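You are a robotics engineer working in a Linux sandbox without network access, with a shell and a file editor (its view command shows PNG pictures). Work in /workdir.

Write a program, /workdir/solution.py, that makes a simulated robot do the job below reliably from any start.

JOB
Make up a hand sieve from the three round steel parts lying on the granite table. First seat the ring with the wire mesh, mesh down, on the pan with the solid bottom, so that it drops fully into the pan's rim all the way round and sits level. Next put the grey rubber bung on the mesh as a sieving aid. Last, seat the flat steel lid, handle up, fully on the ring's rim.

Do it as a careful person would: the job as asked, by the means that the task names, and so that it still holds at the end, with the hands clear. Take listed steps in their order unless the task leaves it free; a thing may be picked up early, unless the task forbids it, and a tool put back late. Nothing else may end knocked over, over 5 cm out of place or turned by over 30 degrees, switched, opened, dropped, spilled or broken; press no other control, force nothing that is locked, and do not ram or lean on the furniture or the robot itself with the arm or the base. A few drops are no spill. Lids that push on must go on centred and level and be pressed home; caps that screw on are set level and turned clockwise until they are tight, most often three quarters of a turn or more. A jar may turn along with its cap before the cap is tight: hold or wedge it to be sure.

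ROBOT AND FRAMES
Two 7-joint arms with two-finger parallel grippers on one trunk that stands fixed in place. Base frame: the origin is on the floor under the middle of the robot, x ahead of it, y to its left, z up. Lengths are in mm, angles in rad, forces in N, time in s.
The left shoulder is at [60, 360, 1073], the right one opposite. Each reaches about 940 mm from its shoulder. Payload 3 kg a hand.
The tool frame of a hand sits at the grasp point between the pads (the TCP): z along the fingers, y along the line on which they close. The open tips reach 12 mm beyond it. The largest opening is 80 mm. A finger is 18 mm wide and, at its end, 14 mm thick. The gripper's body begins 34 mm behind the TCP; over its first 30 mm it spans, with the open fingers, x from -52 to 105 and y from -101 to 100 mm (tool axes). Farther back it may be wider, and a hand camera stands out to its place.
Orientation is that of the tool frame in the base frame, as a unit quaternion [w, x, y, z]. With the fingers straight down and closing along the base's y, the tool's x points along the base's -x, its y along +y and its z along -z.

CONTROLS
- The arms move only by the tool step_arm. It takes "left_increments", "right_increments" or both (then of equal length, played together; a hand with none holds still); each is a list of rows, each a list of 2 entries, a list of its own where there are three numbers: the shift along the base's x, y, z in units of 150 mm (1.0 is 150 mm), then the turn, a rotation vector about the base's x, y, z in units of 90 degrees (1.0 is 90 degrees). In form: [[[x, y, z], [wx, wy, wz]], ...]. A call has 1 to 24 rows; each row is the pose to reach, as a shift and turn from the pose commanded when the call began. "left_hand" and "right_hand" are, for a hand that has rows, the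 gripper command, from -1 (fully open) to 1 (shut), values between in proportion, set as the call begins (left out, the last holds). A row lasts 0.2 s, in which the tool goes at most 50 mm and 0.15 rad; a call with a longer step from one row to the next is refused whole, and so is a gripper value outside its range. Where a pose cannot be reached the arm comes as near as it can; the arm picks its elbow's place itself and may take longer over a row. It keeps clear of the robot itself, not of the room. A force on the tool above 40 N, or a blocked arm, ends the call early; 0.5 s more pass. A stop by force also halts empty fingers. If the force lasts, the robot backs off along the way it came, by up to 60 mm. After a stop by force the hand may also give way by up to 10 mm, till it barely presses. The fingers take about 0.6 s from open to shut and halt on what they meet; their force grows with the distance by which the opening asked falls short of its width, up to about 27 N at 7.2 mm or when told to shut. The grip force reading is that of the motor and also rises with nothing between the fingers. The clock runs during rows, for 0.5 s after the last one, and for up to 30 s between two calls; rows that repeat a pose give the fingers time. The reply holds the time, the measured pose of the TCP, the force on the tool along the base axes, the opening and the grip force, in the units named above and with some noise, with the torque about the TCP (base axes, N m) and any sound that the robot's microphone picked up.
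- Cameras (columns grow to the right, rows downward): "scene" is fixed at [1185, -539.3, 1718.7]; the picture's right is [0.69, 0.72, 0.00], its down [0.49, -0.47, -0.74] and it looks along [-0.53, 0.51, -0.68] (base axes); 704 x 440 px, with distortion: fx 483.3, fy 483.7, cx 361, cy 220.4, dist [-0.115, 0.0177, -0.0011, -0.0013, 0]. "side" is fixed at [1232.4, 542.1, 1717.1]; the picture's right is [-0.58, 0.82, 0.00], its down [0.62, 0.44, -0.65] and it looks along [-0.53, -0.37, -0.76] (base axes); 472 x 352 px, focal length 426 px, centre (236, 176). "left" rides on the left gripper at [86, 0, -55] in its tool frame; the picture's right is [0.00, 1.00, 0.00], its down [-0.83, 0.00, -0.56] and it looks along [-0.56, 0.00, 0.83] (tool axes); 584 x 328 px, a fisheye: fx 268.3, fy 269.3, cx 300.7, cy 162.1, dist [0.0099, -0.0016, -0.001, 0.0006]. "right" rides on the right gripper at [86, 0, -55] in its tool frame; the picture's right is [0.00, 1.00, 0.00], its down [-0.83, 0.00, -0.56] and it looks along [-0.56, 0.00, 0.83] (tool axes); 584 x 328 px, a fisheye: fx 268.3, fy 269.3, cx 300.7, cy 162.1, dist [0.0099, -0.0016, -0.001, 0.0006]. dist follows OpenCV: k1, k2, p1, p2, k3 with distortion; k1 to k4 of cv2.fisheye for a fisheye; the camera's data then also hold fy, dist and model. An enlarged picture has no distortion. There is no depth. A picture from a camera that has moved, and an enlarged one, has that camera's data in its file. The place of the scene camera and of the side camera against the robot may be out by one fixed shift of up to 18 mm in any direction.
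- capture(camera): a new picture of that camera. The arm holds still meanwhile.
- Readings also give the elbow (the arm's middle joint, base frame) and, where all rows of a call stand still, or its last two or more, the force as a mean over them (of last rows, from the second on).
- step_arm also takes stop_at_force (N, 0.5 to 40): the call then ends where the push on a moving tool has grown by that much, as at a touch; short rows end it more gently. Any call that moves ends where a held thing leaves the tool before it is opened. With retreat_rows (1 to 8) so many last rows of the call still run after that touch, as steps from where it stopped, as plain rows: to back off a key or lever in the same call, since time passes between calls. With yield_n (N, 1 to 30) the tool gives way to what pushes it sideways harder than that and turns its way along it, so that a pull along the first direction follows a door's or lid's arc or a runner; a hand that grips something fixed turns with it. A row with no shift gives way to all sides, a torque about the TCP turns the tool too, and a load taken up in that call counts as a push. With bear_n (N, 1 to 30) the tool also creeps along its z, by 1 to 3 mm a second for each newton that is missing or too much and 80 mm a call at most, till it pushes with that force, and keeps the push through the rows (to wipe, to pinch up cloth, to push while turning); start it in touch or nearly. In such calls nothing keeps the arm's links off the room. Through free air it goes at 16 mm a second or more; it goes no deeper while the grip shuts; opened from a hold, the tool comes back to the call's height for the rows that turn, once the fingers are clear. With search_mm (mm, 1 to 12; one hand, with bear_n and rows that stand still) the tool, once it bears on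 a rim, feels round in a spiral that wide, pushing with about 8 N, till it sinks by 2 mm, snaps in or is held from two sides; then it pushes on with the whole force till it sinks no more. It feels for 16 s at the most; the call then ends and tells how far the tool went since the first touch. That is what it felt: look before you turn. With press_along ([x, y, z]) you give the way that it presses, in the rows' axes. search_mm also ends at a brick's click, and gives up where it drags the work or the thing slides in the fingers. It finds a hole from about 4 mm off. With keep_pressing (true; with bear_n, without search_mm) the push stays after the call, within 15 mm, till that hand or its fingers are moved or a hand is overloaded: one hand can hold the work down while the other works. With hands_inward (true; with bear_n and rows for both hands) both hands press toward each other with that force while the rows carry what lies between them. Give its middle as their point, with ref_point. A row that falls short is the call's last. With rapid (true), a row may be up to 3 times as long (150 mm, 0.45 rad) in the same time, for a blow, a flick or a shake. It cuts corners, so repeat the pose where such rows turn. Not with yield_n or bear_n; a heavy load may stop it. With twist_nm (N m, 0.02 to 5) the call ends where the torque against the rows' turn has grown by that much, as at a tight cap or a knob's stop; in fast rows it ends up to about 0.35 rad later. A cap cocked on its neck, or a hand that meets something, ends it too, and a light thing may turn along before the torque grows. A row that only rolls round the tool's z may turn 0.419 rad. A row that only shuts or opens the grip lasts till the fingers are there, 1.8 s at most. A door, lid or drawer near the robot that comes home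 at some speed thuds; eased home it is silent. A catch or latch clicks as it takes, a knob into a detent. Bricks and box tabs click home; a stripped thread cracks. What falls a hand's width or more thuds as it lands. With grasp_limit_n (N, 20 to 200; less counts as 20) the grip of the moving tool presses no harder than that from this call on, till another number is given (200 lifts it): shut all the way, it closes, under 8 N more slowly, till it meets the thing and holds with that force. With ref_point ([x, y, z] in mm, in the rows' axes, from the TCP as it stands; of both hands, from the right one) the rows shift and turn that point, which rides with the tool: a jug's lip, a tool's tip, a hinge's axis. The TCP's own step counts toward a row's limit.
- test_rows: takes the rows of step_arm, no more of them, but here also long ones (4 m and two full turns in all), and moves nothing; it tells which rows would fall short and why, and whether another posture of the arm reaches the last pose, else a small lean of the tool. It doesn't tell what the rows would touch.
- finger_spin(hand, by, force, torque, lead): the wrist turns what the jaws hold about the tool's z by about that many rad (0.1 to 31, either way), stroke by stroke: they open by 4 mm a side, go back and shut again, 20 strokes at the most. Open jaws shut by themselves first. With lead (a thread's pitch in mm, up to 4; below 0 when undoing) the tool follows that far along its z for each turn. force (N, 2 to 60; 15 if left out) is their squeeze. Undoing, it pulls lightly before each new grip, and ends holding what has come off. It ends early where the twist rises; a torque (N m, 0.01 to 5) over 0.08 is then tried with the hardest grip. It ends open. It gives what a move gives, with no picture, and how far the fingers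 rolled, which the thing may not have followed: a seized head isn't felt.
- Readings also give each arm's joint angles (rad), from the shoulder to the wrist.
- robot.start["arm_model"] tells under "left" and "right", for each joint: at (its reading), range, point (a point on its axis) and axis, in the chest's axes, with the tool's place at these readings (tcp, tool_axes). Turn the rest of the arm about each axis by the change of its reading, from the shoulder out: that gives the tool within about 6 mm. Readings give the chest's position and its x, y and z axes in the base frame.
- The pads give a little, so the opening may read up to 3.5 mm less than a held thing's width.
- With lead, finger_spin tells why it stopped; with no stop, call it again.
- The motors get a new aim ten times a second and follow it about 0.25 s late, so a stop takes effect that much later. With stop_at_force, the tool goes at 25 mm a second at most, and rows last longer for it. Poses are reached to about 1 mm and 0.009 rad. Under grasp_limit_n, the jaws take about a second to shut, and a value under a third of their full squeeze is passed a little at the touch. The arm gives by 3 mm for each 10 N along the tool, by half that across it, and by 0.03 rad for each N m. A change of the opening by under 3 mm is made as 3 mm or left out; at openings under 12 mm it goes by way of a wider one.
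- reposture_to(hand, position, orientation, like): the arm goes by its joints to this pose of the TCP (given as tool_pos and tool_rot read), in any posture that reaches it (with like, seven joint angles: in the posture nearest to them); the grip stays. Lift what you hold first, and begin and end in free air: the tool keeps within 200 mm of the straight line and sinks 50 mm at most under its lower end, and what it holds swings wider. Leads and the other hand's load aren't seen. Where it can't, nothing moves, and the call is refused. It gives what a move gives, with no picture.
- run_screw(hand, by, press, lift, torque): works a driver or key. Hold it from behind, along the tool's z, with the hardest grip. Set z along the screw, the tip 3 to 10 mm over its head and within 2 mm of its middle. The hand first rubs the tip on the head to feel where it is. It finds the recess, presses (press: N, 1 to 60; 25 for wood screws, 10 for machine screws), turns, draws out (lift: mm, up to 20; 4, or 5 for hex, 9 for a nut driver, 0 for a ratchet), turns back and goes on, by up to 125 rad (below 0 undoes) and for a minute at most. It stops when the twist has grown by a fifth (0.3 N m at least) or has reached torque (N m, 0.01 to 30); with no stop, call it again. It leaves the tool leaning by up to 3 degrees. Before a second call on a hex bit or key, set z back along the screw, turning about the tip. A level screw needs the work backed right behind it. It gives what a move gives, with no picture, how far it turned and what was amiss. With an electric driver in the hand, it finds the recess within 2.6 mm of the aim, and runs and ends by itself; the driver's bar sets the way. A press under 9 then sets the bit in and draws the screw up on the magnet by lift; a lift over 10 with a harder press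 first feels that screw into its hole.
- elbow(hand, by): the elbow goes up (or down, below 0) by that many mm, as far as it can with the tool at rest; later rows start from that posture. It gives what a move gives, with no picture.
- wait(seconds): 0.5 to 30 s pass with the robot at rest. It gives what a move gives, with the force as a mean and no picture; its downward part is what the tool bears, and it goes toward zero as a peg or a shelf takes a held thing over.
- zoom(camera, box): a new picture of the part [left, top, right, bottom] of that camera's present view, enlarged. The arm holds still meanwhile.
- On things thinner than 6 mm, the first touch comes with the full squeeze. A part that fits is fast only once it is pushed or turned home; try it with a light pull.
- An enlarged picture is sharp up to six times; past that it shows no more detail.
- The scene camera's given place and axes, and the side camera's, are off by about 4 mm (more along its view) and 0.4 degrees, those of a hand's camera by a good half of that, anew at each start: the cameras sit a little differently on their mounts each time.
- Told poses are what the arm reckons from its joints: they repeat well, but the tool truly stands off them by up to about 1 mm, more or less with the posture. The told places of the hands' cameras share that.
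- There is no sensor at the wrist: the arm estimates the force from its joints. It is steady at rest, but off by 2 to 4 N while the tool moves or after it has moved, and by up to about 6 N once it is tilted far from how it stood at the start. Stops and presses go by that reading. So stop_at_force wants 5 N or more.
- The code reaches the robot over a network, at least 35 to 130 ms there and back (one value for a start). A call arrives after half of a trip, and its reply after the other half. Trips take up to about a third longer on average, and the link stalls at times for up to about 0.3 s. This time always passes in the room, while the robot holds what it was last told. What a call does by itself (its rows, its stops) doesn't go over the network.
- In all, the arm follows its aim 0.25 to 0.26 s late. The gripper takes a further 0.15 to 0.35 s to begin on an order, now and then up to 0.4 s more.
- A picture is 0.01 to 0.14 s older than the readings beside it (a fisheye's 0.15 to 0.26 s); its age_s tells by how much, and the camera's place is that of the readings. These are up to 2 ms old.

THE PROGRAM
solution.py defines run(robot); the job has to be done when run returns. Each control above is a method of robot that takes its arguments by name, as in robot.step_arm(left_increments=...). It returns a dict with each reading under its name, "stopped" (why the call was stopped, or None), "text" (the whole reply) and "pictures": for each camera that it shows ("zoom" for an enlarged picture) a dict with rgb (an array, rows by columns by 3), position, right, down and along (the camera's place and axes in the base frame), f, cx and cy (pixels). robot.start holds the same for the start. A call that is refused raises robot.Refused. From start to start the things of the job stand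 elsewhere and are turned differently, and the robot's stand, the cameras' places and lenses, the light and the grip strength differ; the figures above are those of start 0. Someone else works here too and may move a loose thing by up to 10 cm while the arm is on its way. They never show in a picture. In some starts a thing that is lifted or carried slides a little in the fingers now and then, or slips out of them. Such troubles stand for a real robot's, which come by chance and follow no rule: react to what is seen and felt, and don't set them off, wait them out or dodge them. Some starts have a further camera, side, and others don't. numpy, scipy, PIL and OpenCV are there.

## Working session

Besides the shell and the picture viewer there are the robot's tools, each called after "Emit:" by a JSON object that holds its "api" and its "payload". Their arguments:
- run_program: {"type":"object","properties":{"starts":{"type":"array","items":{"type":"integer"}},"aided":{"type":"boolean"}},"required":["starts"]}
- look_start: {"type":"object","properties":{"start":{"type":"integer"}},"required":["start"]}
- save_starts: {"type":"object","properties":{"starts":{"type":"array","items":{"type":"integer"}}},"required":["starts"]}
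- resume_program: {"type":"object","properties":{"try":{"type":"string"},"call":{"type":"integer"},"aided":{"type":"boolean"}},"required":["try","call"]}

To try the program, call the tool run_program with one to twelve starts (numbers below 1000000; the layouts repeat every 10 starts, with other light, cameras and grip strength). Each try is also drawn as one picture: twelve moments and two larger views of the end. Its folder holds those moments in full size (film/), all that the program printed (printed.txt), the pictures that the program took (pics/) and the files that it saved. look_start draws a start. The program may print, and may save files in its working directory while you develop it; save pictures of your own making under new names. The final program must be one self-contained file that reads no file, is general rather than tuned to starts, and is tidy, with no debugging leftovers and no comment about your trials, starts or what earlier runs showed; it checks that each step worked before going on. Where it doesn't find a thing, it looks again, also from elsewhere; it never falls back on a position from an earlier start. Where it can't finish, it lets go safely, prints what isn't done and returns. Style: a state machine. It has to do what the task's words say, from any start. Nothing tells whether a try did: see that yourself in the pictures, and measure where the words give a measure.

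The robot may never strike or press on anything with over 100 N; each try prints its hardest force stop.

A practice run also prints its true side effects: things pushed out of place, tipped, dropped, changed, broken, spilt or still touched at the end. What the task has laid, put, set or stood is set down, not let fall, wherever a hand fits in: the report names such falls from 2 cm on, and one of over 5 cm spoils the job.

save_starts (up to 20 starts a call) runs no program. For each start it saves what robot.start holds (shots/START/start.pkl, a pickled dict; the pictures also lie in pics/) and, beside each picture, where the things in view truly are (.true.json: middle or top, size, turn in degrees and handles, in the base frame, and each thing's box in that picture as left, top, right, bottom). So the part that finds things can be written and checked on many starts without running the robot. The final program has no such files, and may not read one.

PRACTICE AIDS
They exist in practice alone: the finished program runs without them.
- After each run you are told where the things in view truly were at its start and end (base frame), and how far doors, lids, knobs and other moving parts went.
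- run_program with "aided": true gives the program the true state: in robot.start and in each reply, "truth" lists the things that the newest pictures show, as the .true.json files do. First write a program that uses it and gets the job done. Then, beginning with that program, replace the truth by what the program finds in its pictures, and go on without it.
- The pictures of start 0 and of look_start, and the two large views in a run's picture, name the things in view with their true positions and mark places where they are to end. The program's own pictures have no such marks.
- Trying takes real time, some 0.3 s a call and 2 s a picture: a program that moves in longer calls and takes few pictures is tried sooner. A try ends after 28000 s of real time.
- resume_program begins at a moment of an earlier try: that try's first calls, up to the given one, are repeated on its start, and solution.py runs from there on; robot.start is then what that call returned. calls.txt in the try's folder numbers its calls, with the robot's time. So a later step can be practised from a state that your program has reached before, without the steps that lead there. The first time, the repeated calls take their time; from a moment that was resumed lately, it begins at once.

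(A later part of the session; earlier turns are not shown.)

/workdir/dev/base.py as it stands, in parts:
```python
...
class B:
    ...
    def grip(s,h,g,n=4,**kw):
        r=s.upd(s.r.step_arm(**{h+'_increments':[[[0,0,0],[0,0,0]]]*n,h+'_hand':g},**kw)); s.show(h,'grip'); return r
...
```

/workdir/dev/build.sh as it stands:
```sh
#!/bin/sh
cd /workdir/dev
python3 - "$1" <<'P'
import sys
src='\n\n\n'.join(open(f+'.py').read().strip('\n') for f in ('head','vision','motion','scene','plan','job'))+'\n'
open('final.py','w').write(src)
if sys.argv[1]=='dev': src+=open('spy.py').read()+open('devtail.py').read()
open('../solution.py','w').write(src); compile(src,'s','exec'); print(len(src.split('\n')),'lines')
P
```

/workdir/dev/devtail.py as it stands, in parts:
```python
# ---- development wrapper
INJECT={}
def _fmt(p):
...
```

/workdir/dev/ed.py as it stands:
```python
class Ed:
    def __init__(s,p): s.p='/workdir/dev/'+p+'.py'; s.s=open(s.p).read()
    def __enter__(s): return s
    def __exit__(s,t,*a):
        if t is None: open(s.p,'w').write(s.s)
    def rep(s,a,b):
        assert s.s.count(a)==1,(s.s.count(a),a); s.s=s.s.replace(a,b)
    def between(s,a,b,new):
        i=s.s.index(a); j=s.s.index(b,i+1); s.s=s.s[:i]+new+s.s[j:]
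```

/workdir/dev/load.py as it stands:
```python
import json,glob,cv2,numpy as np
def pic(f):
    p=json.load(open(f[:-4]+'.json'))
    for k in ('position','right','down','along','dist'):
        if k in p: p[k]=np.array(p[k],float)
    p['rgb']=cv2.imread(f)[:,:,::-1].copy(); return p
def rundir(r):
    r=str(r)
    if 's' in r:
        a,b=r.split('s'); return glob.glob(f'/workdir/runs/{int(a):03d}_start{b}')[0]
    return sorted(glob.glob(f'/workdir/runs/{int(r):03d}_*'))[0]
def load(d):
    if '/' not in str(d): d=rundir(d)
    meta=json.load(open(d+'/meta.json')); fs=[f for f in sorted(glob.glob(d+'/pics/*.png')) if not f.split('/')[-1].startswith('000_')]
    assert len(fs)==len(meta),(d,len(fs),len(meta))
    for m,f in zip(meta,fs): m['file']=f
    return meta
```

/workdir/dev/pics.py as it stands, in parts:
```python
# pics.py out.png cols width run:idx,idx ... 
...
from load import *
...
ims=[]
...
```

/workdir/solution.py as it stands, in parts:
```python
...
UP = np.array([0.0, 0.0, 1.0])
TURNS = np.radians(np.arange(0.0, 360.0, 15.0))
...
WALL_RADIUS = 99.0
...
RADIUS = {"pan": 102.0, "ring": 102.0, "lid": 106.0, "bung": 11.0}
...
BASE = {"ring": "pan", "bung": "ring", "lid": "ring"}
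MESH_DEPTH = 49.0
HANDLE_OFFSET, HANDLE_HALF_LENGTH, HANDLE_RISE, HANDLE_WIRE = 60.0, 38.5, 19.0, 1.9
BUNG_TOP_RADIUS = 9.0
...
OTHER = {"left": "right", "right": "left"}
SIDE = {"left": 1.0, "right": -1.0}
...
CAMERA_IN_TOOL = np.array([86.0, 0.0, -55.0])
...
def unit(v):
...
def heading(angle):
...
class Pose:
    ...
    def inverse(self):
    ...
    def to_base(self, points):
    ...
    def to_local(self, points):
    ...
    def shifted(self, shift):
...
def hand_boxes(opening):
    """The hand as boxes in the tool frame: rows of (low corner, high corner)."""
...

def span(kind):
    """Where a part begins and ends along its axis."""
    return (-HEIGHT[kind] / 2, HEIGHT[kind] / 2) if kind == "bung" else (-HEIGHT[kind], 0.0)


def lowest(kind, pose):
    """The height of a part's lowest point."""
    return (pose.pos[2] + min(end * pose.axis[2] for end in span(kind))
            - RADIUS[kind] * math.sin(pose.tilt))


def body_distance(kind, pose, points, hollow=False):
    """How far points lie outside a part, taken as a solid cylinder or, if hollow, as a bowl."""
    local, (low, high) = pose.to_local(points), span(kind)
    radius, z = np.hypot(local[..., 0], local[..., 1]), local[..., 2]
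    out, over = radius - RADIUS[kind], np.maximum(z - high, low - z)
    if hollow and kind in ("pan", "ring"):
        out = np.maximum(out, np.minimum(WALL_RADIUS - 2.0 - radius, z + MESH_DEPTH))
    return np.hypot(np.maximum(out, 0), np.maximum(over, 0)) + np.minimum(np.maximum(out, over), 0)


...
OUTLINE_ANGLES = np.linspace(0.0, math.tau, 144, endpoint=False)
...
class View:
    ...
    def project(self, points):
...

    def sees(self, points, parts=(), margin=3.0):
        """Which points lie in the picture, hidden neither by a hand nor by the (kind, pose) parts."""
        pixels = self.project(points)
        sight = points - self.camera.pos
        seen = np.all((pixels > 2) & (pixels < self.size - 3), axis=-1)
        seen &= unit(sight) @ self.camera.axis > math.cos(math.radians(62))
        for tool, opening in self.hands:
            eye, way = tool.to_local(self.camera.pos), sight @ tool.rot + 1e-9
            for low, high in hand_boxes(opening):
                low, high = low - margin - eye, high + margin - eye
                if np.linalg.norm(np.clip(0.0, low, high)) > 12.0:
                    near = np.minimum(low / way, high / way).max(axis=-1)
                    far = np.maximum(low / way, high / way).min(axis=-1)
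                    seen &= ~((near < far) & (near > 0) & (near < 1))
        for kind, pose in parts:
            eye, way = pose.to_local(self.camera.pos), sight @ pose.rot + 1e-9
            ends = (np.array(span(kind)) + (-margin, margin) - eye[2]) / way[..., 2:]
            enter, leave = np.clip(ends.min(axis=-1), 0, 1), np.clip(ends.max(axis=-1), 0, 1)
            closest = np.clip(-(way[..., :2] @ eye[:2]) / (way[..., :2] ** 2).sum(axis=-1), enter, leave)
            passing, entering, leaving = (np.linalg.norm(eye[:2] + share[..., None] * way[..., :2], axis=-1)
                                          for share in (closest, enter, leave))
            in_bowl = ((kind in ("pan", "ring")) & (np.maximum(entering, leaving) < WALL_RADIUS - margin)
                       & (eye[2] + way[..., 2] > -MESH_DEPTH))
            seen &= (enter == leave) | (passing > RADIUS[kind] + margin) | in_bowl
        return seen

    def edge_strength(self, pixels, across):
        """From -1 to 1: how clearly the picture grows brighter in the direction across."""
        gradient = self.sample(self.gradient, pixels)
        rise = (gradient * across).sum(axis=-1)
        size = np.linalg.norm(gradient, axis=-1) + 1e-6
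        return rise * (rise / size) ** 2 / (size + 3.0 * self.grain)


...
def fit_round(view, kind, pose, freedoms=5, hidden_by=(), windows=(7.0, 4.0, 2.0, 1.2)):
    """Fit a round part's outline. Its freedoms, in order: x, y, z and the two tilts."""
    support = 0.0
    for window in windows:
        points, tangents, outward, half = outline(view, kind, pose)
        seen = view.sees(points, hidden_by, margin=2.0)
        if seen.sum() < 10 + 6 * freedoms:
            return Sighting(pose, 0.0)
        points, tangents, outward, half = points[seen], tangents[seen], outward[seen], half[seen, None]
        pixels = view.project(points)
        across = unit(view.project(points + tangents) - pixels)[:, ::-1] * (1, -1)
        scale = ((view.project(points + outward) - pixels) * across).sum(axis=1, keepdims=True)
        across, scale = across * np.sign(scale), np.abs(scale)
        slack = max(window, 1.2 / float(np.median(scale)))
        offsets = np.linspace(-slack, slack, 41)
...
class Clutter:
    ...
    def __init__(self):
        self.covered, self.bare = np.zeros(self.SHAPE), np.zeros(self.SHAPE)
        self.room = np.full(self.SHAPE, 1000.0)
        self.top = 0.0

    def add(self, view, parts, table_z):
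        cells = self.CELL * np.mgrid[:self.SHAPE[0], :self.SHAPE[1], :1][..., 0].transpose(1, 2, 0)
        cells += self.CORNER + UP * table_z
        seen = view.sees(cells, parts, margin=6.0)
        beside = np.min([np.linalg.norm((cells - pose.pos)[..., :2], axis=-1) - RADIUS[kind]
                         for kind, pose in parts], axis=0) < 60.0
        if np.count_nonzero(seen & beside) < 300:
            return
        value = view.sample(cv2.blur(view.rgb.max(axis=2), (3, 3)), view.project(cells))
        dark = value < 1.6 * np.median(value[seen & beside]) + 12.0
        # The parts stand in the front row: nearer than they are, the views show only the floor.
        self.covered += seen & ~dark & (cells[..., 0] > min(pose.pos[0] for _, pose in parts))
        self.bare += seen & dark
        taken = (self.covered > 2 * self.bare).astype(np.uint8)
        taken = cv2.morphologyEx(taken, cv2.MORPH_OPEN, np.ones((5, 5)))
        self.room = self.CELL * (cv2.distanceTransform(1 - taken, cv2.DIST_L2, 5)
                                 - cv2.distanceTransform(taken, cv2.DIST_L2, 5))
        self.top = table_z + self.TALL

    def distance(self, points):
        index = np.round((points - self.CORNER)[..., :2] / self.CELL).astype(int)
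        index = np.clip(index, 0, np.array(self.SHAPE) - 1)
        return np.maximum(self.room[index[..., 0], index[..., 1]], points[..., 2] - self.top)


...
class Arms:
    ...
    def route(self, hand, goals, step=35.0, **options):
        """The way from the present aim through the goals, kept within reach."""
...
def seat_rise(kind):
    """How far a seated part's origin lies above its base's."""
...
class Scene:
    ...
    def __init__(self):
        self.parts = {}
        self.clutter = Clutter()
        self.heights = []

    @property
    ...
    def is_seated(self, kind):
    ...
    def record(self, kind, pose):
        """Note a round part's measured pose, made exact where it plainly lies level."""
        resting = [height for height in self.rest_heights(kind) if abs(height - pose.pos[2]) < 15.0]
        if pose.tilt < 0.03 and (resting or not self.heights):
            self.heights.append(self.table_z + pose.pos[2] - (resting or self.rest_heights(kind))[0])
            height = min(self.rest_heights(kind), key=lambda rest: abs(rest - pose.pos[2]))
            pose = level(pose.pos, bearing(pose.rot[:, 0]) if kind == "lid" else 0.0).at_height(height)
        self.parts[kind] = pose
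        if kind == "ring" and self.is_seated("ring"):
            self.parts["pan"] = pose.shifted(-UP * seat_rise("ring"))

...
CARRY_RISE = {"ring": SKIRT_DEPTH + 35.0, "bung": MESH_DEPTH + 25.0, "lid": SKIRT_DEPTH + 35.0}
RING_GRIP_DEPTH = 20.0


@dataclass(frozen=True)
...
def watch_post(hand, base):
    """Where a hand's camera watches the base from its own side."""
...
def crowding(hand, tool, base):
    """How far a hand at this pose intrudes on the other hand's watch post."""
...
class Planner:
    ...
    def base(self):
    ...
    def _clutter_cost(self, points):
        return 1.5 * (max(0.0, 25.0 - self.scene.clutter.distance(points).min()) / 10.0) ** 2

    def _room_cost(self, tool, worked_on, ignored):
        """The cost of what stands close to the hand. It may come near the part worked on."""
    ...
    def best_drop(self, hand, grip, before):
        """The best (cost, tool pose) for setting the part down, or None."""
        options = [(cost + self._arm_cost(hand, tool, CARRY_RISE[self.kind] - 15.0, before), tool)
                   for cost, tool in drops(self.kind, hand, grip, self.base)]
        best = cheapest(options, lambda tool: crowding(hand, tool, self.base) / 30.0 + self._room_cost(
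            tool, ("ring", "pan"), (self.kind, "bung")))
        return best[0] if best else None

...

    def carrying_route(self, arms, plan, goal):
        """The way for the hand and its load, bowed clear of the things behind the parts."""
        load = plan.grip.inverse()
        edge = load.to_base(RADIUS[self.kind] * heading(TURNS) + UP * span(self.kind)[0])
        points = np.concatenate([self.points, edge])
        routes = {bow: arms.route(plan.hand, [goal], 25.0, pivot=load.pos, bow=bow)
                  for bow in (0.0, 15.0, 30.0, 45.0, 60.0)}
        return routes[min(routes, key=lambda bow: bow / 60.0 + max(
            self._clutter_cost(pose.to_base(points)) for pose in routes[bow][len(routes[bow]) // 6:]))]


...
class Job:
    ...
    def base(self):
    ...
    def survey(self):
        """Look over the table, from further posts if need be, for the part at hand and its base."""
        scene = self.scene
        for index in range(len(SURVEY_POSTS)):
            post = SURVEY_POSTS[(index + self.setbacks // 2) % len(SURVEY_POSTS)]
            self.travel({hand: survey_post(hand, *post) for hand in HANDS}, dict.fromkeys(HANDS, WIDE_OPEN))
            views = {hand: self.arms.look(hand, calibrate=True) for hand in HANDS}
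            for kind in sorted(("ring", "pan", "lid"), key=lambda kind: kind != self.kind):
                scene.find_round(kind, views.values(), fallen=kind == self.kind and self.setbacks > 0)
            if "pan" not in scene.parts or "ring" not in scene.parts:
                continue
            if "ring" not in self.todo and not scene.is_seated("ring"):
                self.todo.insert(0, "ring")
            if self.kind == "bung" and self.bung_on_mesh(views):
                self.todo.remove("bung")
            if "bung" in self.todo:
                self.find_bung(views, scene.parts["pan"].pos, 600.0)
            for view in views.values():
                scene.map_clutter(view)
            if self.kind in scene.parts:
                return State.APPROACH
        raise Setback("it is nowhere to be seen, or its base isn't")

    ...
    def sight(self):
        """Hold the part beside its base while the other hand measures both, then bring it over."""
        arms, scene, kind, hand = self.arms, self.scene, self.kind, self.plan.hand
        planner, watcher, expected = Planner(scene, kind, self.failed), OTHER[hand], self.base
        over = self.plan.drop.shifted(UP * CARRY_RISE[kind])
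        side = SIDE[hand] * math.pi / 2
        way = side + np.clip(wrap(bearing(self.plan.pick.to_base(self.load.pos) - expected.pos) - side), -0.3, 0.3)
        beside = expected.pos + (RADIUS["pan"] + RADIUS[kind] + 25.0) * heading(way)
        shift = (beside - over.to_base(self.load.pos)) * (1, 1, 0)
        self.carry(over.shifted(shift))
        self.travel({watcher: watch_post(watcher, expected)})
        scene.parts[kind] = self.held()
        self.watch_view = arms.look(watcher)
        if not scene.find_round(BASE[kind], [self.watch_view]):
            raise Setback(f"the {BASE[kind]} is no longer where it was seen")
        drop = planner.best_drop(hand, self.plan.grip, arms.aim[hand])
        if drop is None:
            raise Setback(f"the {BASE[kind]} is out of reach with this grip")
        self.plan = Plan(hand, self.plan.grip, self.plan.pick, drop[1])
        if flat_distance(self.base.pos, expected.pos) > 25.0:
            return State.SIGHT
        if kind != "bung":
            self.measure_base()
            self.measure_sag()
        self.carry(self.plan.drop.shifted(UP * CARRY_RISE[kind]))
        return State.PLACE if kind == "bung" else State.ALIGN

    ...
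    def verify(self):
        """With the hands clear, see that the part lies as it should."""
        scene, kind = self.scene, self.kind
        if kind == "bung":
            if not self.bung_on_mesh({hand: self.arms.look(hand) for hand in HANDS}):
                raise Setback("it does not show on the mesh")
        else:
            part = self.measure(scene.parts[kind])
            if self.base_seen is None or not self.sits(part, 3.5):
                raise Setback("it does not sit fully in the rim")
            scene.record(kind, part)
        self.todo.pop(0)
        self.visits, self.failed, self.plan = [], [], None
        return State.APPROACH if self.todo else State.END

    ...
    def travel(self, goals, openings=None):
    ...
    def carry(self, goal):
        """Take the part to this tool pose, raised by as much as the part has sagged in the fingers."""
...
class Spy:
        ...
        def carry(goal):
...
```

```bash
cd /workdir/dev && python3 - <<'E'
from ed import Ed
with Ed('head') as e:
    e.rep('''def span(kind):''','''def hidden_by_hand(eye, points, tool, opening, margin):
    """Which points a hand hides from the eye. A camera does not see its own housing."""
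    hidden = np.zeros(points.shape[:-1], bool)
    way, eye = (points - eye) @ tool.rot + 1e-9, tool.to_local(eye)
    for low, high in hand_boxes(opening):
        low, high = low - margin - eye, high + margin - eye
        if np.linalg.norm(np.clip(0.0, low, high)) > 12.0:
            near = np.minimum(low / way, high / way).max(axis=-1)
            far = np.maximum(low / way, high / way).min(axis=-1)
            hidden |= (near < far) & (near > 0) & (near < 1)
    return hidden


def span(kind):''')
    e.rep('''def lowest(kind, pose):''','''def hidden_by_part(eye, points, kind, pose, margin):
    """Which points a part hides from the eye. The pan and the ring can be seen into."""
    way, eye = (points - eye) @ pose.rot + 1e-9, pose.to_local(eye)
    ends = (np.array(span(kind)) + (-margin, margin) - eye[2]) / way[..., 2:]
    enter, leave = np.clip(ends.min(axis=-1), 0, 1), np.clip(ends.max(axis=-1), 0, 1)
    closest = np.clip(-(way[..., :2] @ eye[:2]) / (way[..., :2] ** 2).sum(axis=-1), enter, leave)
    passing, entering, leaving = (np.linalg.norm(eye[:2] + share[..., None] * way[..., :2], axis=-1)
                                  for share in (closest, enter, leave))
    in_bowl = ((kind in BOWLS) & (np.maximum(entering, leaving) < WALL_RADIUS - margin)
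               & (eye[2] + way[..., 2] > -MESH_DEPTH))
    return (enter < leave) & (passing <= RADIUS[kind] + margin) & ~in_bowl


def lowest(kind, pose):''')
    e.rep('''    if hollow and kind in ("pan", "ring"):''','''    if hollow and kind in BOWLS:''')
    e.rep('''MESH_DEPTH = 49.0\n''','''BOWLS = ("pan", "ring")\nMESH_DEPTH = 49.0\n''')
with Ed('vision') as e:
    e.between('''    def sees(self''','''    def edge_strength''','''    def sees(self, points, parts=(), margin=3.0):
        """Which points lie in the picture, hidden neither by a hand nor by a (kind, pose) part."""
        eye, pixels = self.camera.pos, self.project(points)
        seen = np.all((pixels > 2) & (pixels < self.size - 3), axis=-1)
        seen &= unit(points - eye) @ self.camera.axis > math.cos(math.radians(62))
        for tool, opening in self.hands:
            seen &= ~hidden_by_hand(eye, points, tool, opening, margin)
        for kind, pose in parts:
            seen &= ~hidden_by_part(eye, points, kind, pose, margin)
        return seen

''')
    e.rep("seen.sum() < 10 + 6 * freedoms","seen.sum() < 10 + 9 * freedoms")
    e.between('''        self.room = self.CELL * (cv2''','''        self.top = table_z''','''        outside, self.nearest = cv2.distanceTransformWithLabels(1 - taken, cv2.DIST_L2, 5)
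        self.room = self.CELL * (outside - cv2.distanceTransform(taken, cv2.DIST_L2, 5))
''')
    e.rep("        self.room = np.full(self.SHAPE, 1000.0)\n","        self.room, self.nearest = np.full(self.SHAPE, 1000.0), np.zeros(self.SHAPE, int)\n")
    e.s=e.s[:e.s.index("    def distance(self, points):")]+'''    def intrusions(self, points, clearance):
        """For each thing, how far the points come inside this clearance round it."""
        index = np.round((points - self.CORNER)[:, :2] / self.CELL).astype(int)
        index = tuple(np.clip(index, 0, np.array(self.SHAPE) - 1).T)
        room, things = np.maximum(self.room[index], points[:, 2] - self.top), self.nearest[index]
        return [clearance - room[things == thing].min()
                for thing in np.unique(things[room < clearance])]
'''
with Ed('plan') as e:
    e.rep('''        return 1.5 * (max(0.0, 25.0 - self.scene.clutter.distance(points).min()) / 10.0) ** 2
''','''        return sum(1.5 * (depth / 10.0) ** 2 for depth in self.scene.clutter.intrusions(points, 25.0))

    def _watch_cost(self, hand, tool):
        """The cost of being in the way of the other hand, and of its view of the part's edge."""
        cost = crowding(hand, tool, self.base) / 30.0
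        if self.kind == "bung":
            return cost
        eye = watch_post(OTHER[hand], self.base).to_base(CAMERA_IN_TOOL)
        edge = self.base.pos + UP * seat_rise(self.kind) + RADIUS[self.kind] * heading(OUTLINE_ANGLES)
        hidden = hidden_by_hand(eye, edge, tool, 0.0, 2.0).mean()
        return cost + 20.0 * max(0.0, hidden - 0.25) if hidden < 0.5 else math.inf
''')
    e.rep("lambda tool: crowding(hand, tool, self.base) / 30.0 + self._room_cost(","lambda tool: self._watch_cost(hand, tool) + self._room_cost(")
    e.between('''    def carrying_route(self''','''        routes = {bow''','''    def _loaded_cost(self, plan, tool):
        """The cost of what stands close to the hand and its load."""
        edge = RADIUS[self.kind] * heading(TURNS) + UP * span(self.kind)[0]
        points = np.concatenate([self.points, plan.grip.to_local(edge)])
        return self._clutter_cost(tool.to_base(points))

    def sighting_pose(self, plan):
        """The tool's pose that holds the part beside its base, on the way there."""
        over, middle = plan.drop.shifted(UP * CARRY_RISE[self.kind]), plan.grip.inverse().pos
        way, apart = plan.pick.to_base(middle) - self.base.pos, RADIUS["pan"] + RADIUS[self.kind] + 20.0
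        beside = self.base.pos + (way[0] * apart / max(apart, abs(way[1])), SIDE[plan.hand] * apart, 0.0)
        tool = over.shifted((beside - over.to_base(middle)) * (1, 1, 0))
        poses = {back: tool.shifted((-back, 0.0, 0.0)) for back in RETREATS}
        return poses[min(poses, key=lambda back: back / 60.0 + self._loaded_cost(plan, poses[back]))]

    def carrying_route(self, arms, plan, goal):
        """The way for the hand and its load, bowed clear of the things behind the parts."""
''')
    e.s=e.s[:e.s.index("        routes = {bow")]+'''        routes = {bow: arms.route(plan.hand, [goal], 25.0, pivot=plan.grip.inverse().pos, bow=bow)
                  for bow in RETREATS}
        return routes[min(routes, key=lambda bow: bow / 60.0 + max(
            self._loaded_cost(plan, tool) for tool in routes[bow][len(routes[bow]) // 6:]))]
'''
    e.rep("RING_GRIP_DEPTH = 20.0\n","RING_GRIP_DEPTH = 20.0\nRETREATS = (0.0, 15.0, 30.0, 45.0, 60.0)\n")
with Ed('job') as e:
    e.between("        over = self.plan.drop.shifted(UP * CARRY_RISE[kind])","        self.travel({watcher: watch_post(watcher, expected)})","        self.carry(planner.sighting_pose(self.plan))\n")
    e.rep('''            if "ring" not in self.todo and not scene.is_seated("ring"):
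                self.todo.insert(0, "ring")
''','''            if scene.stacked and not scene.is_seated("ring"):
                scene.stacked = False
                self.todo.insert(0, "ring")
''')
    e.rep('''            scene.record(kind, part)
''','''            scene.stacked = True
            scene.record(kind, part)
''')
with Ed('scene') as e:
    e.rep('''if kind == "ring" and self.is_seated("ring"):''','''if kind == "ring" and self.stacked and self.is_seated("ring"):''')
    e.rep('''        self.heights = []
''','''        self.heights = []        # the table's height, as each measured part gave it
        self.stacked = False     # whether the ring has been seated, so that the pan goes with it
''')
E
cd .. && sh dev/build.sh dev && sed -i 's/^INJECT={}/INJECT={"lid":(0.15,1.0)}/' solution.py
```

```text
1513 lines
```

Emit:
{"api": "run_program", "payload": {"starts": [20,21,23,25,28,36], "aided": true}}

```text
start 20: the program ran to its end; ended at 185 s after 108 calls; force stops 0; side effects: none; picture: runs/019_start20/film.png
truly, at the start (base frame, mm): test sieve middle [724.0, 441.0, 900.0], turned 1.0 degrees; pan sieve rim top [777.0, 91.0, 922.0], turned 143.0 degrees; rubber bung middle [673.0, -115.0, 883.0], turned -97.0 degrees; sieve lid middle [728.0, -375.0, 886.0], turned -168.0 degrees; 850 micron sieve rim top [724.0, 441.0, 922.0], turned -83.0 degrees; receiver pan middle [777.0, 91.0, 900.0], turned 163.0 degrees
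truly, at the end (base frame, mm): test sieve middle [778.0, 94.0, 952.0], turned -10.0 degrees; pan sieve rim top [777.0, 92.0, 922.0], turned 143.0 degrees; rubber bung middle [759.0, 82.0, 947.0], turned -96.0 degrees; sieve lid middle [778.0, 93.0, 990.0], turned 0.0 degrees; 850 micron sieve rim top [778.0, 94.0, 974.0], turned -94.0 degrees; screw cap middle [938.0, -120.0, 965.0], turned -97.0 degrees; centrifuge tube middle [945.0, 281.0, 934.0], turned -98.0 degrees; centrifuge tube middle [945.0, 239.0, 934.0], turned -92.0 degrees; centrifuge tube middle [945.0, 323.0, 934.0], turned -93.0 degrees; centrifuge tube middle [945.0, 197.0, 934.0], turned -87.0 degrees; receiver pan middle [777.0, 92.0, 900.0], turned 163.0 degrees; sample jar middle [938.0, -120.0, 920.0], turned -97.0 degrees; measuring cylinder middle [935.0, -240.0, 970.0], turned -86.0 degrees; tube rack middle [945.0, 260.0, 900.0], turned -90.0 degrees; lab spoon middle [920.0, 45.0, 872.0], turned -92.0 degrees
truly, parts that move: blue pedestal top drawer slides from 0 (shut) to 400 (open) mm: 0 at the start, 0 to 0 on the way, 0 at the end; centrifuge start button slides from 0 (shut) to 2 (open) mm: -0 at the start, -0 to -0 on the way, -0 at the end; centrifuge timer knob turns from 0 (shut) to 120 (open) degrees: 0 at the start, 0 to 0 on the way, 0 at the end; blue pedestal second drawer slides from 0 (shut) to 400 (open) mm: 0 at the start, 0 to 0 on the way, 0 at the end; sieve shaker power switch turns from -7 (shut) to 7 (open) degrees: -7 at the start, -7 to -7 on the way, -7 at the end; centrifuge speed knob turns from 0 (shut) to 210 (open) degrees: 0 at the start, 0 to 0 on the way, 0 at the end; sieve shaker timer knob turns from 0 (shut) to 240 (open) degrees: 0 at the start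, 0 to 0 on the way, 0 at the end
Setback with the lid (sight): injected drop at 0.35
Setback with the lid (grasp): the fingers stand 0.0 mm apart, not on it
The hand sieve is made up.

start 21: the program ran to its end; ended at 422 s after 212 calls; force stops 0; side effects: none; picture: runs/019_start21/film.png
truly, at the start (base frame, mm): test sieve middle [750.0, 388.0, 900.0], turned 52.0 degrees; pan sieve rim top [754.0, 18.0, 922.0], turned 84.0 degrees; rubber bung middle [784.0, -171.0, 883.0], turned -138.0 degrees; sieve lid middle [770.0, -320.0, 886.0], turned 180.0 degrees; 850 micron sieve rim top [750.0, 388.0, 922.0], turned -32.0 degrees; receiver pan middle [754.0, 18.0, 900.0], turned 104.0 degrees
truly, at the end (base frame, mm): test sieve middle [754.0, 17.0, 952.0], turned 26.0 degrees; pan sieve rim top [754.0, 18.0, 922.0], turned 84.0 degrees; rubber bung middle [733.0, 7.0, 947.0], turned -119.0 degrees; sieve lid middle [755.0, -25.0, 998.0], turned -44.0 degrees; 850 micron sieve rim top [754.0, 17.0, 974.0], turned -58.0 degrees; receiver pan middle [754.0, 18.0, 900.0], turned 104.0 degrees; measuring cylinder middle [935.0, -240.0, 970.0], turned -86.0 degrees; screw cap middle [938.0, -120.0, 965.0], turned -97.0 degrees; centrifuge tube middle [945.0, 239.0, 934.0], turned -92.0 degrees; centrifuge tube middle [945.0, 197.0, 934.0], turned -87.0 degrees; centrifuge tube middle [945.0, 281.0, 934.0], turned -98.0 degrees; centrifuge tube middle [945.0, 323.0, 934.0], turned -93.0 degrees; tube rack middle [945.0, 260.0, 900.0], turned -90.0 degrees; sample jar middle [938.0, -120.0, 920.0], turned -97.0 degrees
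truly, parts that move: blue pedestal top drawer slides from 0 (shut) to 400 (open) mm: 0 at the start, 0 to 0 on the way, 0 at the end; centrifuge timer knob turns from 0 (shut) to 120 (open) degrees: 0 at the start, 0 to 0 on the way, 0 at the end; centrifuge speed knob turns from 0 (shut) to 210 (open) degrees: 0 at the start, 0 to 0 on the way, 0 at the end; centrifuge start button slides from 0 (shut) to 2 (open) mm: -0 at the start, -0 to -0 on the way, -0 at the end; blue pedestal second drawer slides from 0 (shut) to 400 (open) mm: 0 at the start, 0 to 0 on the way, 0 at the end; sieve shaker power switch turns from -7 (shut) to 7 (open) degrees: -7 at the start, -7 to -7 on the way, -7 at the end; sieve shaker amplitude knob turns from 0 (shut) to 180 (open) degrees: 0 at the start, 0 to 0 on the way, 0 at the end; sieve shaker timer knob turns from 0 (shut) to 240 (open) degrees: 0 at the start, 0 to 0 on the way, 0 at the end
Setback with the ring (sight): stopped in row 11 (left hand): the held thing left the tool; the commanded pose is now the measured one
Setback with the lid (sight): it does not show where it should be
Setback with the lid (sight): it does not show where it should be
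Setback with the lid (sight): it does not show where it should be
Setback with the lid (sight): it does not show where it should be
Setback with the lid (sight): it does not show where it should be
Setback with the lid (sight): stopped in row 8 (right hand): the held thing left the tool; the commanded pose is now the measured one
Setback with the lid (sight): injected drop at 0.82
Setback with the ring (approach): no hand has the reach and the room to take the ring to its place
Setback with the ring (approach): no hand has the reach and the room to take the ring to its place
Not done: seat the mesh ring on the pan; seat the lid on the ring

start 23: the program ran to its end; ended at 148 s after 91 calls; force stops 0; side effects: none; picture: runs/019_start23/film.png
truly, at the start (base frame, mm): test sieve middle [744.0, 403.0, 900.0], turned 25.0 degrees; pan sieve rim top [767.0, 52.0, 922.0], turned -19.0 degrees; rubber bung middle [720.0, -173.0, 883.0], turned -26.0 degrees; sieve lid middle [722.0, -416.0, 886.0], turned 92.0 degrees; 850 micron sieve rim top [744.0, 403.0, 922.0], turned -59.0 degrees; receiver pan middle [767.0, 52.0, 900.0], turned 1.0 degrees; screw cap middle [938.0, -120.0, 965.0], turned -97.0 degrees; measuring cylinder middle [935.0, -240.0, 970.0], turned -86.0 degrees; sample jar middle [938.0, -120.0, 920.0], turned -97.0 degrees
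truly, at the end (base frame, mm): test sieve middle [767.0, 52.0, 952.0], turned 0.0 degrees; pan sieve rim top [767.0, 52.0, 922.0], turned -19.0 degrees; rubber bung middle [730.0, 31.0, 947.0], turned -41.0 degrees; sieve lid middle [768.0, 53.0, 990.0], turned 15.0 degrees; 850 micron sieve rim top [767.0, 52.0, 974.0], turned -84.0 degrees; screw cap middle [938.0, -120.0, 965.0], turned -97.0 degrees; receiver pan middle [767.0, 52.0, 900.0], turned 1.0 degrees; centrifuge tube middle [945.0, 239.0, 934.0], turned -92.0 degrees; centrifuge tube middle [945.0, 197.0, 934.0], turned -87.0 degrees; centrifuge tube middle [945.0, 281.0, 934.0], turned -98.0 degrees; measuring cylinder middle [935.0, -240.0, 970.0], turned -86.0 degrees; centrifuge tube middle [945.0, 323.0, 934.0], turned -93.0 degrees; sample jar middle [938.0, -120.0, 920.0], turned -97.0 degrees; tube rack middle [945.0, 260.0, 900.0], turned -90.0 degrees; measuring cylinder middle [1020.0, -195.0, 970.0], turned -95.0 degrees
truly, parts that move: blue pedestal top drawer slides from 0 (shut) to 400 (open) mm: 0 at the start, 0 to 0 on the way, 0 at the end; centrifuge timer knob turns from 0 (shut) to 120 (open) degrees: 0 at the start, 0 to 0 on the way, 0 at the end; centrifuge start button slides from 0 (shut) to 2 (open) mm: -0 at the start, -0 to -0 on the way, -0 at the end; blue pedestal second drawer slides from 0 (shut) to 400 (open) mm: 0 at the start, 0 to 0 on the way, 0 at the end; centrifuge speed knob turns from 0 (shut) to 210 (open) degrees: 0 at the start, 0 to 0 on the way, 0 at the end; sieve shaker power switch turns from -7 (shut) to 7 (open) degrees: -7 at the start, -7 to -7 on the way, -7 at the end; sieve shaker amplitude knob turns from 0 (shut) to 180 (open) degrees: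 0 at the start, 0 to 0 on the way, 0 at the end; sieve shaker timer knob turns from 0 (shut) to 240 (open) degrees: 0 at the start, 0 to 0 on the way, 0 at the end
Setback with the lid (sight): injected drop at 0.87
The hand sieve is made up.

start 25: the program ran to its end; ended at 198 s after 132 calls; force stops 0; side effects: none; picture: runs/019_start25/film.png
truly, at the start (base frame, mm): test sieve middle [648.0, 383.0, 900.0], turned -29.0 degrees; pan sieve rim top [664.0, 86.0, 922.0], turned -97.0 degrees; rubber bung middle [726.0, -114.0, 883.0], turned -47.0 degrees; sieve lid middle [647.0, -343.0, 886.0], turned -1.0 degrees; 850 micron sieve rim top [648.0, 383.0, 922.0], turned -113.0 degrees; screw cap middle [838.0, -120.0, 965.0], turned -97.0 degrees; measuring cylinder middle [835.0, -240.0, 970.0], turned -86.0 degrees; sample jar middle [838.0, -120.0, 920.0], turned -97.0 degrees; receiver pan middle [664.0, 86.0, 900.0], turned -77.0 degrees; measuring cylinder middle [920.0, -195.0, 970.0], turned -95.0 degrees; lab spoon middle [820.0, 44.0, 872.0], turned -92.0 degrees; sieve shaker amplitude knob middle [989.0, -78.0, 972.0], turned to 0.0 degrees (shut 0.0, open 180.0)
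truly, at the end (base frame, mm): test sieve middle [664.0, 89.0, 952.0], turned -67.0 degrees; pan sieve rim top [664.0, 87.0, 922.0], turned -97.0 degrees; rubber bung middle [663.0, 87.0, 947.0], turned 72.0 degrees; sieve lid middle [664.0, 89.0, 990.0], turned 30.0 degrees; 850 micron sieve rim top [664.0, 89.0, 974.0], turned -151.0 degrees; screw cap middle [838.0, -120.0, 965.0], turned -97.0 degrees; receiver pan middle [664.0, 87.0, 900.0], turned -77.0 degrees; centrifuge tube middle [845.0, 239.0, 934.0], turned -92.0 degrees; centrifuge tube middle [845.0, 281.0, 934.0], turned -98.0 degrees; centrifuge tube middle [845.0, 197.0, 934.0], turned -87.0 degrees; centrifuge tube middle [845.0, 323.0, 934.0], turned -93.0 degrees; sample jar middle [838.0, -120.0, 920.0], turned -97.0 degrees; measuring cylinder middle [835.0, -240.0, 970.0], turned -86.0 degrees; tube rack middle [845.0, 260.0, 900.0], turned -90.0 degrees; lab spoon middle [820.0, 44.0, 872.0], turned -92.0 degrees
truly, parts that move: sieve shaker amplitude knob turns from 0 (shut) to 180 (open) degrees: 0 at the start, 0 to 0 on the way, 0 at the end; blue pedestal top drawer slides from 0 (shut) to 400 (open) mm: 0 at the start, 0 to 0 on the way, 0 at the end; centrifuge timer knob turns from 0 (shut) to 120 (open) degrees: 0 at the start, 0 to 0 on the way, 0 at the end; centrifuge speed knob turns from 0 (shut) to 210 (open) degrees: 0 at the start, 0 to 0 on the way, 0 at the end; centrifuge start button slides from 0 (shut) to 2 (open) mm: -0 at the start, -0 to -0 on the way, -0 at the end; blue pedestal second drawer slides from 0 (shut) to 400 (open) mm: 0 at the start, 0 to 0 on the way, 0 at the end; sieve shaker power switch turns from -7 (shut) to 7 (open) degrees: -7 at the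 start, -7 to -7 on the way, -7 at the end; sieve shaker timer knob turns from 0 (shut) to 240 (open) degrees: 0 at the start, 0 to 0 on the way, 0 at the end
Setback with the bung (approach): it is no longer where it was seen
Setback with the lid (sight): injected drop at 0.33
The hand sieve is made up.

start 28: the program ran to its end; ended at 413 s after 203 calls; force stops 0; side effects: none; picture: runs/019_start28/film.png
truly, at the start (base frame, mm): test sieve middle [701.0, 257.0, 900.0], turned 97.0 degrees; pan sieve rim top [720.0, 20.0, 922.0], turned 160.0 degrees; rubber bung middle [694.0, -165.0, 883.0], turned -79.0 degrees; sieve lid middle [720.0, -320.0, 886.0], turned 180.0 degrees; 850 micron sieve rim top [701.0, 257.0, 922.0], turned 13.0 degrees; centrifuge tube middle [895.0, 281.0, 934.0], turned -98.0 degrees; centrifuge tube middle [895.0, 323.0, 934.0], turned -93.0 degrees; centrifuge tube middle [895.0, 239.0, 934.0], turned -92.0 degrees; centrifuge tube middle [895.0, 197.0, 934.0], turned -87.0 degrees; receiver pan middle [720.0, 20.0, 900.0], turned 180.0 degrees; tube rack middle [895.0, 260.0, 900.0], turned -90.0 degrees; screw cap middle [888.0, -120.0, 965.0], turned -97.0 degrees
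truly, at the end (base frame, mm): test sieve middle [720.0, 21.0, 952.0], turned 47.0 degrees; pan sieve rim top [720.0, 20.0, 922.0], turned 160.0 degrees; rubber bung middle [720.0, 20.0, 947.0], turned -64.0 degrees; sieve lid middle [720.0, 21.0, 990.0], turned -15.0 degrees; 850 micron sieve rim top [720.0, 21.0, 974.0], turned -37.0 degrees; screw cap middle [888.0, -120.0, 965.0], turned -97.0 degrees; centrifuge tube middle [895.0, 197.0, 934.0], turned -87.0 degrees; receiver pan middle [720.0, 20.0, 900.0], turned 180.0 degrees; centrifuge tube middle [895.0, 239.0, 934.0], turned -92.0 degrees; measuring cylinder middle [885.0, -240.0, 970.0], turned -86.0 degrees; centrifuge tube middle [895.0, 281.0, 934.0], turned -98.0 degrees; sample jar middle [888.0, -120.0, 920.0], turned -97.0 degrees; centrifuge tube middle [895.0, 323.0, 934.0], turned -93.0 degrees; tube rack middle [895.0, 260.0, 900.0], turned -90.0 degrees; measuring cylinder middle [970.0, -195.0, 970.0], turned -95.0 degrees
truly, parts that move: blue pedestal top drawer slides from 0 (shut) to 400 (open) mm: 0 at the start, 0 to 0 on the way, 0 at the end; centrifuge speed knob turns from 0 (shut) to 210 (open) degrees: 0 at the start, 0 to 0 on the way, 0 at the end; centrifuge timer knob turns from 0 (shut) to 120 (open) degrees: 0 at the start, 0 to 0 on the way, 0 at the end; blue pedestal second drawer slides from 0 (shut) to 400 (open) mm: 0 at the start, 0 to 0 on the way, 0 at the end; centrifuge start button slides from 0 (shut) to 2 (open) mm: -0 at the start, -0 to -0 on the way, -0 at the end; sieve shaker power switch turns from -7 (shut) to 7 (open) degrees: -7 at the start, -7 to -7 on the way, -7 at the end; sieve shaker amplitude knob turns from 0 (shut) to 180 (open) degrees: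 0 at the start, 0 to 0 on the way, 0 at the end; sieve shaker timer knob turns from 0 (shut) to 240 (open) degrees: 0 at the start, 0 to 0 on the way, 0 at the end
Setback with the ring (grasp): the fingers stand 0.0 mm apart, not on it
Setback with the lid (sight): injected drop at 0.58
Setback with the lid (approach): repeated corrections did not settle it
Setback with the lid (approach): it is no longer where it was seen
Setback with the lid (approach): it is no longer where it was seen
Setback with the lid (approach): it is no longer where it was seen
Setback with the lid (approach): it is no longer where it was seen
Setback with the lid (approach): it is no longer where it was seen
Setback with the lid (grasp): the fingers stand 0.0 mm apart, not on it
The hand sieve is made up.

start 36: the program ran to its end; ended at 169 s after 103 calls; force stops 0; side effects: none; picture: runs/019_start36/film.png
truly, at the start (base frame, mm): test sieve middle [740.0, 274.0, 900.0], turned 90.0 degrees; pan sieve rim top [758.0, 41.0, 922.0], turned 160.0 degrees; rubber bung middle [847.0, -120.0, 883.0], turned -18.0 degrees; sieve lid middle [739.0, -317.0, 886.0], turned -24.0 degrees; 850 micron sieve rim top [740.0, 274.0, 922.0], turned 6.0 degrees; screw cap middle [938.0, -120.0, 965.0], turned -97.0 degrees; receiver pan middle [758.0, 41.0, 900.0], turned -180.0 degrees; measuring cylinder middle [935.0, -240.0, 970.0], turned -86.0 degrees; sample jar middle [938.0, -120.0, 920.0], turned -97.0 degrees
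truly, at the end (base frame, mm): test sieve middle [759.0, 45.0, 952.0], turned 78.0 degrees; pan sieve rim top [758.0, 42.0, 922.0], turned 161.0 degrees; rubber bung middle [742.0, 36.0, 947.0], turned -112.0 degrees; sieve lid middle [759.0, 46.0, 990.0], turned -12.0 degrees; 850 micron sieve rim top [759.0, 45.0, 974.0], turned -6.0 degrees; screw cap middle [938.0, -120.0, 965.0], turned -97.0 degrees; receiver pan middle [758.0, 42.0, 900.0], turned -179.0 degrees; centrifuge tube middle [945.0, 197.0, 934.0], turned -87.0 degrees; centrifuge tube middle [945.0, 239.0, 934.0], turned -92.0 degrees; centrifuge tube middle [945.0, 281.0, 934.0], turned -98.0 degrees; measuring cylinder middle [935.0, -240.0, 970.0], turned -86.0 degrees; sample jar middle [938.0, -120.0, 920.0], turned -97.0 degrees; centrifuge tube middle [945.0, 323.0, 934.0], turned -93.0 degrees; tube rack middle [945.0, 260.0, 900.0], turned -90.0 degrees
truly, parts that move: blue pedestal top drawer slides from 0 (shut) to 400 (open) mm: 0 at the start, 0 to 0 on the way, 0 at the end; centrifuge speed knob turns from 0 (shut) to 210 (open) degrees: 0 at the start, 0 to 0 on the way, 0 at the end; centrifuge timer knob turns from 0 (shut) to 120 (open) degrees: 0 at the start, 0 to 0 on the way, 0 at the end; blue pedestal second drawer slides from 0 (shut) to 400 (open) mm: 0 at the start, 0 to 0 on the way, 0 at the end; sieve shaker power switch turns from -7 (shut) to 7 (open) degrees: -7 at the start, -7 to -7 on the way, -7 at the end; sieve shaker amplitude knob turns from 0 (shut) to 180 (open) degrees: 0 at the start, 0 to 0 on the way, 0 at the end; sieve shaker timer knob turns from 0 (shut) to 240 (open) degrees: 0 at the start, 0 to 0 on the way, 0 at the end
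Setback with the lid (sight): injected drop at 0.40
Setback with the lid (grasp): the hand met something on its way down
The hand sieve is made up.
```

```bash
cd /workdir && python3 dev/sm.py 19 | cut -c1-900; grep -n "zoom.*lid.sight\|refit" runs/019_start21/log.txt | sed -n 3,14p | cut -c1-200; grep -A9 "== bung.approach" runs/019_start25/log.txt | head -16 | cut -c1-200
```

```text
019_start20 
   ring: SURVEY<0.94> ap gr si<0.92|0.3,0.0> al(7.0,44.9) al(0.4,12.4) se<0.89|0.3,0.4>(0.7,1.7) re ve(1.3,1.0) 
   bung: ap<0.93> gr si pl re ve(p0.89) 
   lid: ap gr si<0.81|0.8,6.3> [injected drop at 0.35] RECOVER SURVEY ap gr [the fingers stand 0.0 mm apart, not on it] RECOVER SURVEY ap gr si<0.84|0.4,0.4> al<0.84|0.4,0.5>(4.6,42.1) al(1.2,17.2) al<0.84|0.0,-0.0>(0.5,43.8) al<0.89|-0.0,0.2>(0.3,13.1) se(0.7,1.1) re ve(0.5,1.0)
019_start21 
   ring: SURVEY<0.90> ap gr si<1.00|0.6,-20.5>(lost) [stopped in row 11 (left hand): the held thing left the tool; t] RECOVER SURVEY<0.90> ap gr si<0.87|1.2,-0.2> al(3.9,43.1) al(0.6,13.3) se(0.7,0.6) re ve(0.5,-0.1) 
   bung: ap<0.91> gr si pl re ve(p0.91) 
   lid: ap gr si<0.69|-1.7,2.3> [it does not show where it should be] RECOVER SURVEY ap gr si<0.69|-3.2,4.0> [it does not show where it should be] RECOVER SURVEY ap gr si<0.68|-1.8,2.5> [it does not show where it should be] RECOVER SURVEY ap gr si<0.67|-2.7,3.2> [it does not show where it should be] RECOVER SURVEY ap gr si<0.65|-2.0,2.7> [it does not show where it should be] RECOVER SURVEY ap gr si(lost) [stopped in row 8 (right hand): the held thing left the tool; t] RECOVER SURVEY ap gr si<0.73|-4.4,4.8> [injected drop at 0.82] RECOVER SURVEY 
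   ring: ap [no hand has the reach and the room to take the ring to its pla] RECOVER SURVEY ap [no hand has the reach and the room to take the ring to its pla] RECOVER
019_start23 
   ring: SURVEY<0.92> ap gr si<0.88|-0.0,0.4> al(10.4,43.5) al<0.89|-0.1,0.1>(0.6,43.2) al(0.2,13.7) se(0.7,1.4) re ve(0.9,1.0) 
   bung: ap<0.93> gr si pl re ve(p0.81) 
   lid: ap gr si<0.87|1.3,-0.6> [injected drop at 0.87] RECOVER SURVEY ap gr si<0.90|0.0,-0.4> al(1.3,41.8) al(0.0,12.8) se(1.0,0.8) re ve(0.9,0.6)
019_start25 
   ring: SURVEY<0.69><0.92> ap gr si<0.87|0.1,-0.2> al(12.8,43.1) al(0.7,42.9) al(0.5,13.8) se<0.86|0.3,0.2>(1.1,1.2) re ve<0.87|0.1,0.1>(1.4,0.4) 
   bung: ap<0.46><0.47><0.28><0.28><0.29><0.52><0.16> [it is no longer where it was seen] RECOVER SURVEY(p0.46)(p0.51)<0.66><0.61><0.43><0.65><0.38><0.33>(p0.42)(p0.33)<0.13><0.34><0.42><0.14><0.42><0.16>(p0.41)(p0.33)<0.59><0.91> ap<0.92> gr si pl re ve(p0.87) 
   lid: ap gr si<0.86|-0.4,-0.1> [injected drop at 0.33] RECOVER SURVEY ap gr si<0.86|-0.3,0.3> al(1.5,43.2) al(0.2,13.2) se(0.7,0.9) re ve(0.7,0.9)
019_start28 
   ring: SURVEY<0.91> ap gr [the fingers stand 0.0 mm apart, not on it] RECOVER SURVEY<0.92> ap gr si<0.94|0.0,-0.1> al(7.4,44.2) al(0.2,13.3) se(1.3,1.3) re ve(0.2,1.4) 
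   bung: ap<0.95> gr si pl re ve(p0.86) 
   lid: ap gr si<0.81|-0.2,1.1> [injected drop at 0.58] RECOVER SURVEY ap ap ap ap ap ap ap ap ap ap RECOVER SURVEY ap ap ap ap [it is no longer where it was seen] RECOVER SURVEY ap ap [it is no longer where it was seen] RECOVER SURVEY ap ap [it is no longer where it was seen] RECOVER SURVEY ap ap [it is no longer where it was seen] RECOVER SURVEY ap ap [it is no longer where it was seen] RECOVER SURVEY ap ap ap ap ap ap ap gr [the fingers stand 0.0 mm apart, not on it] RECOVER SURVEY ap gr si<0.82|0.4,0.3> al(2.4,43.0) al(0.3,13.3) se(0.1,1.1) re ve(0.2,0.9)
019_start36 
   ring: SURVEY<0.94> ap gr si<0.88|-0.4,-0.3> al(7.6,43.2) al(0.2,13.1) se(0.3,1.1) re ve(0.7,0.8) 
   bung: ap<0.91> gr si pl re ve(p0.88) 
   lid: ap gr si<0.95|0.2,-0.4> [injected drop at 0.40] RECOVER SURVEY ap gr [the hand met something on its way down] RECOVER SURVEY ap gr si<0.89|1.0,1.0> al(19.7,47.7) al(2.4,50.9) al(1.9,44.0) al(0.3,13.3) se(1.0,0.6) re ve(0.9,0.7)
140:#77 zoom left pic27 lid.sight sieve[754, 17, 952]t0 bung[733, 7, 947]t0 lid[765, -213, 1029]t3 pan[754, 18, 900]t0
141:#78 zoom left pic28 lid.sight sieve[754, 17, 952]t0 bung[733, 7, 947]t0 lid[765, -213, 1029]t3 pan[754, 18, 900]t0
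142:   refit 0.69 (765.0,-216.4,1026.9|-1.7,2.3) from (764.4,-212.2,1029.1|0.0,0.0)
175:#98 zoom left pic34 lid.sight sieve[754, 17, 952]t0 bung[733, 7, 947]t0 lid[763, -215, 1028]t5 pan[754, 18, 900]t0
176:#99 zoom left pic35 lid.sight sieve[754, 17, 952]t0 bung[733, 7, 947]t0 lid[763, -215, 1028]t5 pan[754, 18, 900]t0
177:   refit 0.69 (763.2,-218.5,1026.1|-3.2,4.0) from (763.4,-215.3,1029.2|-0.0,0.0)
210:#119 zoom left pic41 lid.sight sieve[754, 17, 952]t0 bung[733, 7, 947]t0 lid[764, -214, 1030]t3 pan[754, 18, 900]t0
211:#120 zoom left pic42 lid.sight sieve[754, 17, 952]t0 bung[733, 7, 947]t0 lid[763, -214, 1030]t3 pan[754, 18, 900]t0
212:   refit 0.68 (763.7,-217.3,1027.8|-1.8,2.5) from (763.6,-214.1,1029.2|0.0,-0.0)
245:#140 zoom left pic48 lid.sight sieve[754, 17, 952]t0 bung[733, 7, 947]t0 lid[764, -211, 1030]t4 pan[754, 18, 900]t0
246:#141 zoom left pic49 lid.sight sieve[754, 17, 952]t0 bung[733, 7, 947]t0 lid[764, -211, 1030]t4 pan[754, 18, 900]t0
247:   refit 0.67 (763.1,-214.5,1027.6|-2.7,3.2) from (763.7,-211.2,1029.2|-0.0,-0.0)
== bung.approach
#30 t46.5 left n24 [574.1, 255.4, 1220.9] [0.124, 0.51, 0.848, -0.07] F[-0.4, -1.0, -0.2] w79.8 g0.1 q1.991,-1.037 
#30 t46.5 right n24 [728.1, -117.7, 973.3] [0.0, 0.923, -0.385, -0.003] F[-2.0, 1.9, -2.1] w48.0 g0.1 q1.464,-1.965 
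#31 capture right pic13 bung.approach sieve[664, 86, 952]t0 bung[726, -114, 883]t0 lid[647, -343, 886]t0 pan[664, 86, 900]t0
#32 zoom right pic14 bung.approach sieve[664, 86, 952]t0 bung[726, -114, 883]t0 lid[647, -343, 886]t0 pan[664, 86, 900]t0
   bung zoom up 0.46[725, -115, 883] 0.23[742, -114, 883]
   bung zoom lying 0.41[724, -113, 880] 0.27[719, -132, 880]
   bung plain up 0.64[725, -114, 883] 0.47[825, -67, 883] 0.40[819, -93, 883]
#33 zoom right pic15 bung.approach sieve[664, 86, 952]t0 bung[726, -114, 883]t0 lid[647, -343, 886]t0 pan[664, 86, 900]t0
   bung zoom up 0.47[725, -115, 883] 0.30[711, -102, 883]
--
== bung.approach
#70 t96.8 left n20 [574.6, 253.3, 1220.8] [0.121, 0.509, 0.849, -0.072] F[1.8, -1.0, -0.1] w79.8 g0.1 q1.984,-1.031 
#70 t96.8 right n20 [727.5, -116.8, 974.1] [0.0, 0.258, 0.966, -0.002] F[-1.5, -0.4, -1.3] w48.0 g0.1 q1.466,0.784 
#71 capture right pic48 bung.approach sieve[664, 86, 952]t0 bung[726, -114, 883]t0 lid[647, -343, 886]t0 pan[664, 86, 900]t0
#72 zoom right pic49 bung.approach sieve[664, 86, 952]t0 bung[726, -114, 883]t0 lid[647, -343, 886]t0 pan[664, 86, 900]t0
```

```bash
cd /workdir && python3 dev/pics.py a.png 3 500 19s21:26,28,27 19s25:13,14,49 19s25:21,22,24
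```

```text
(no output)
```

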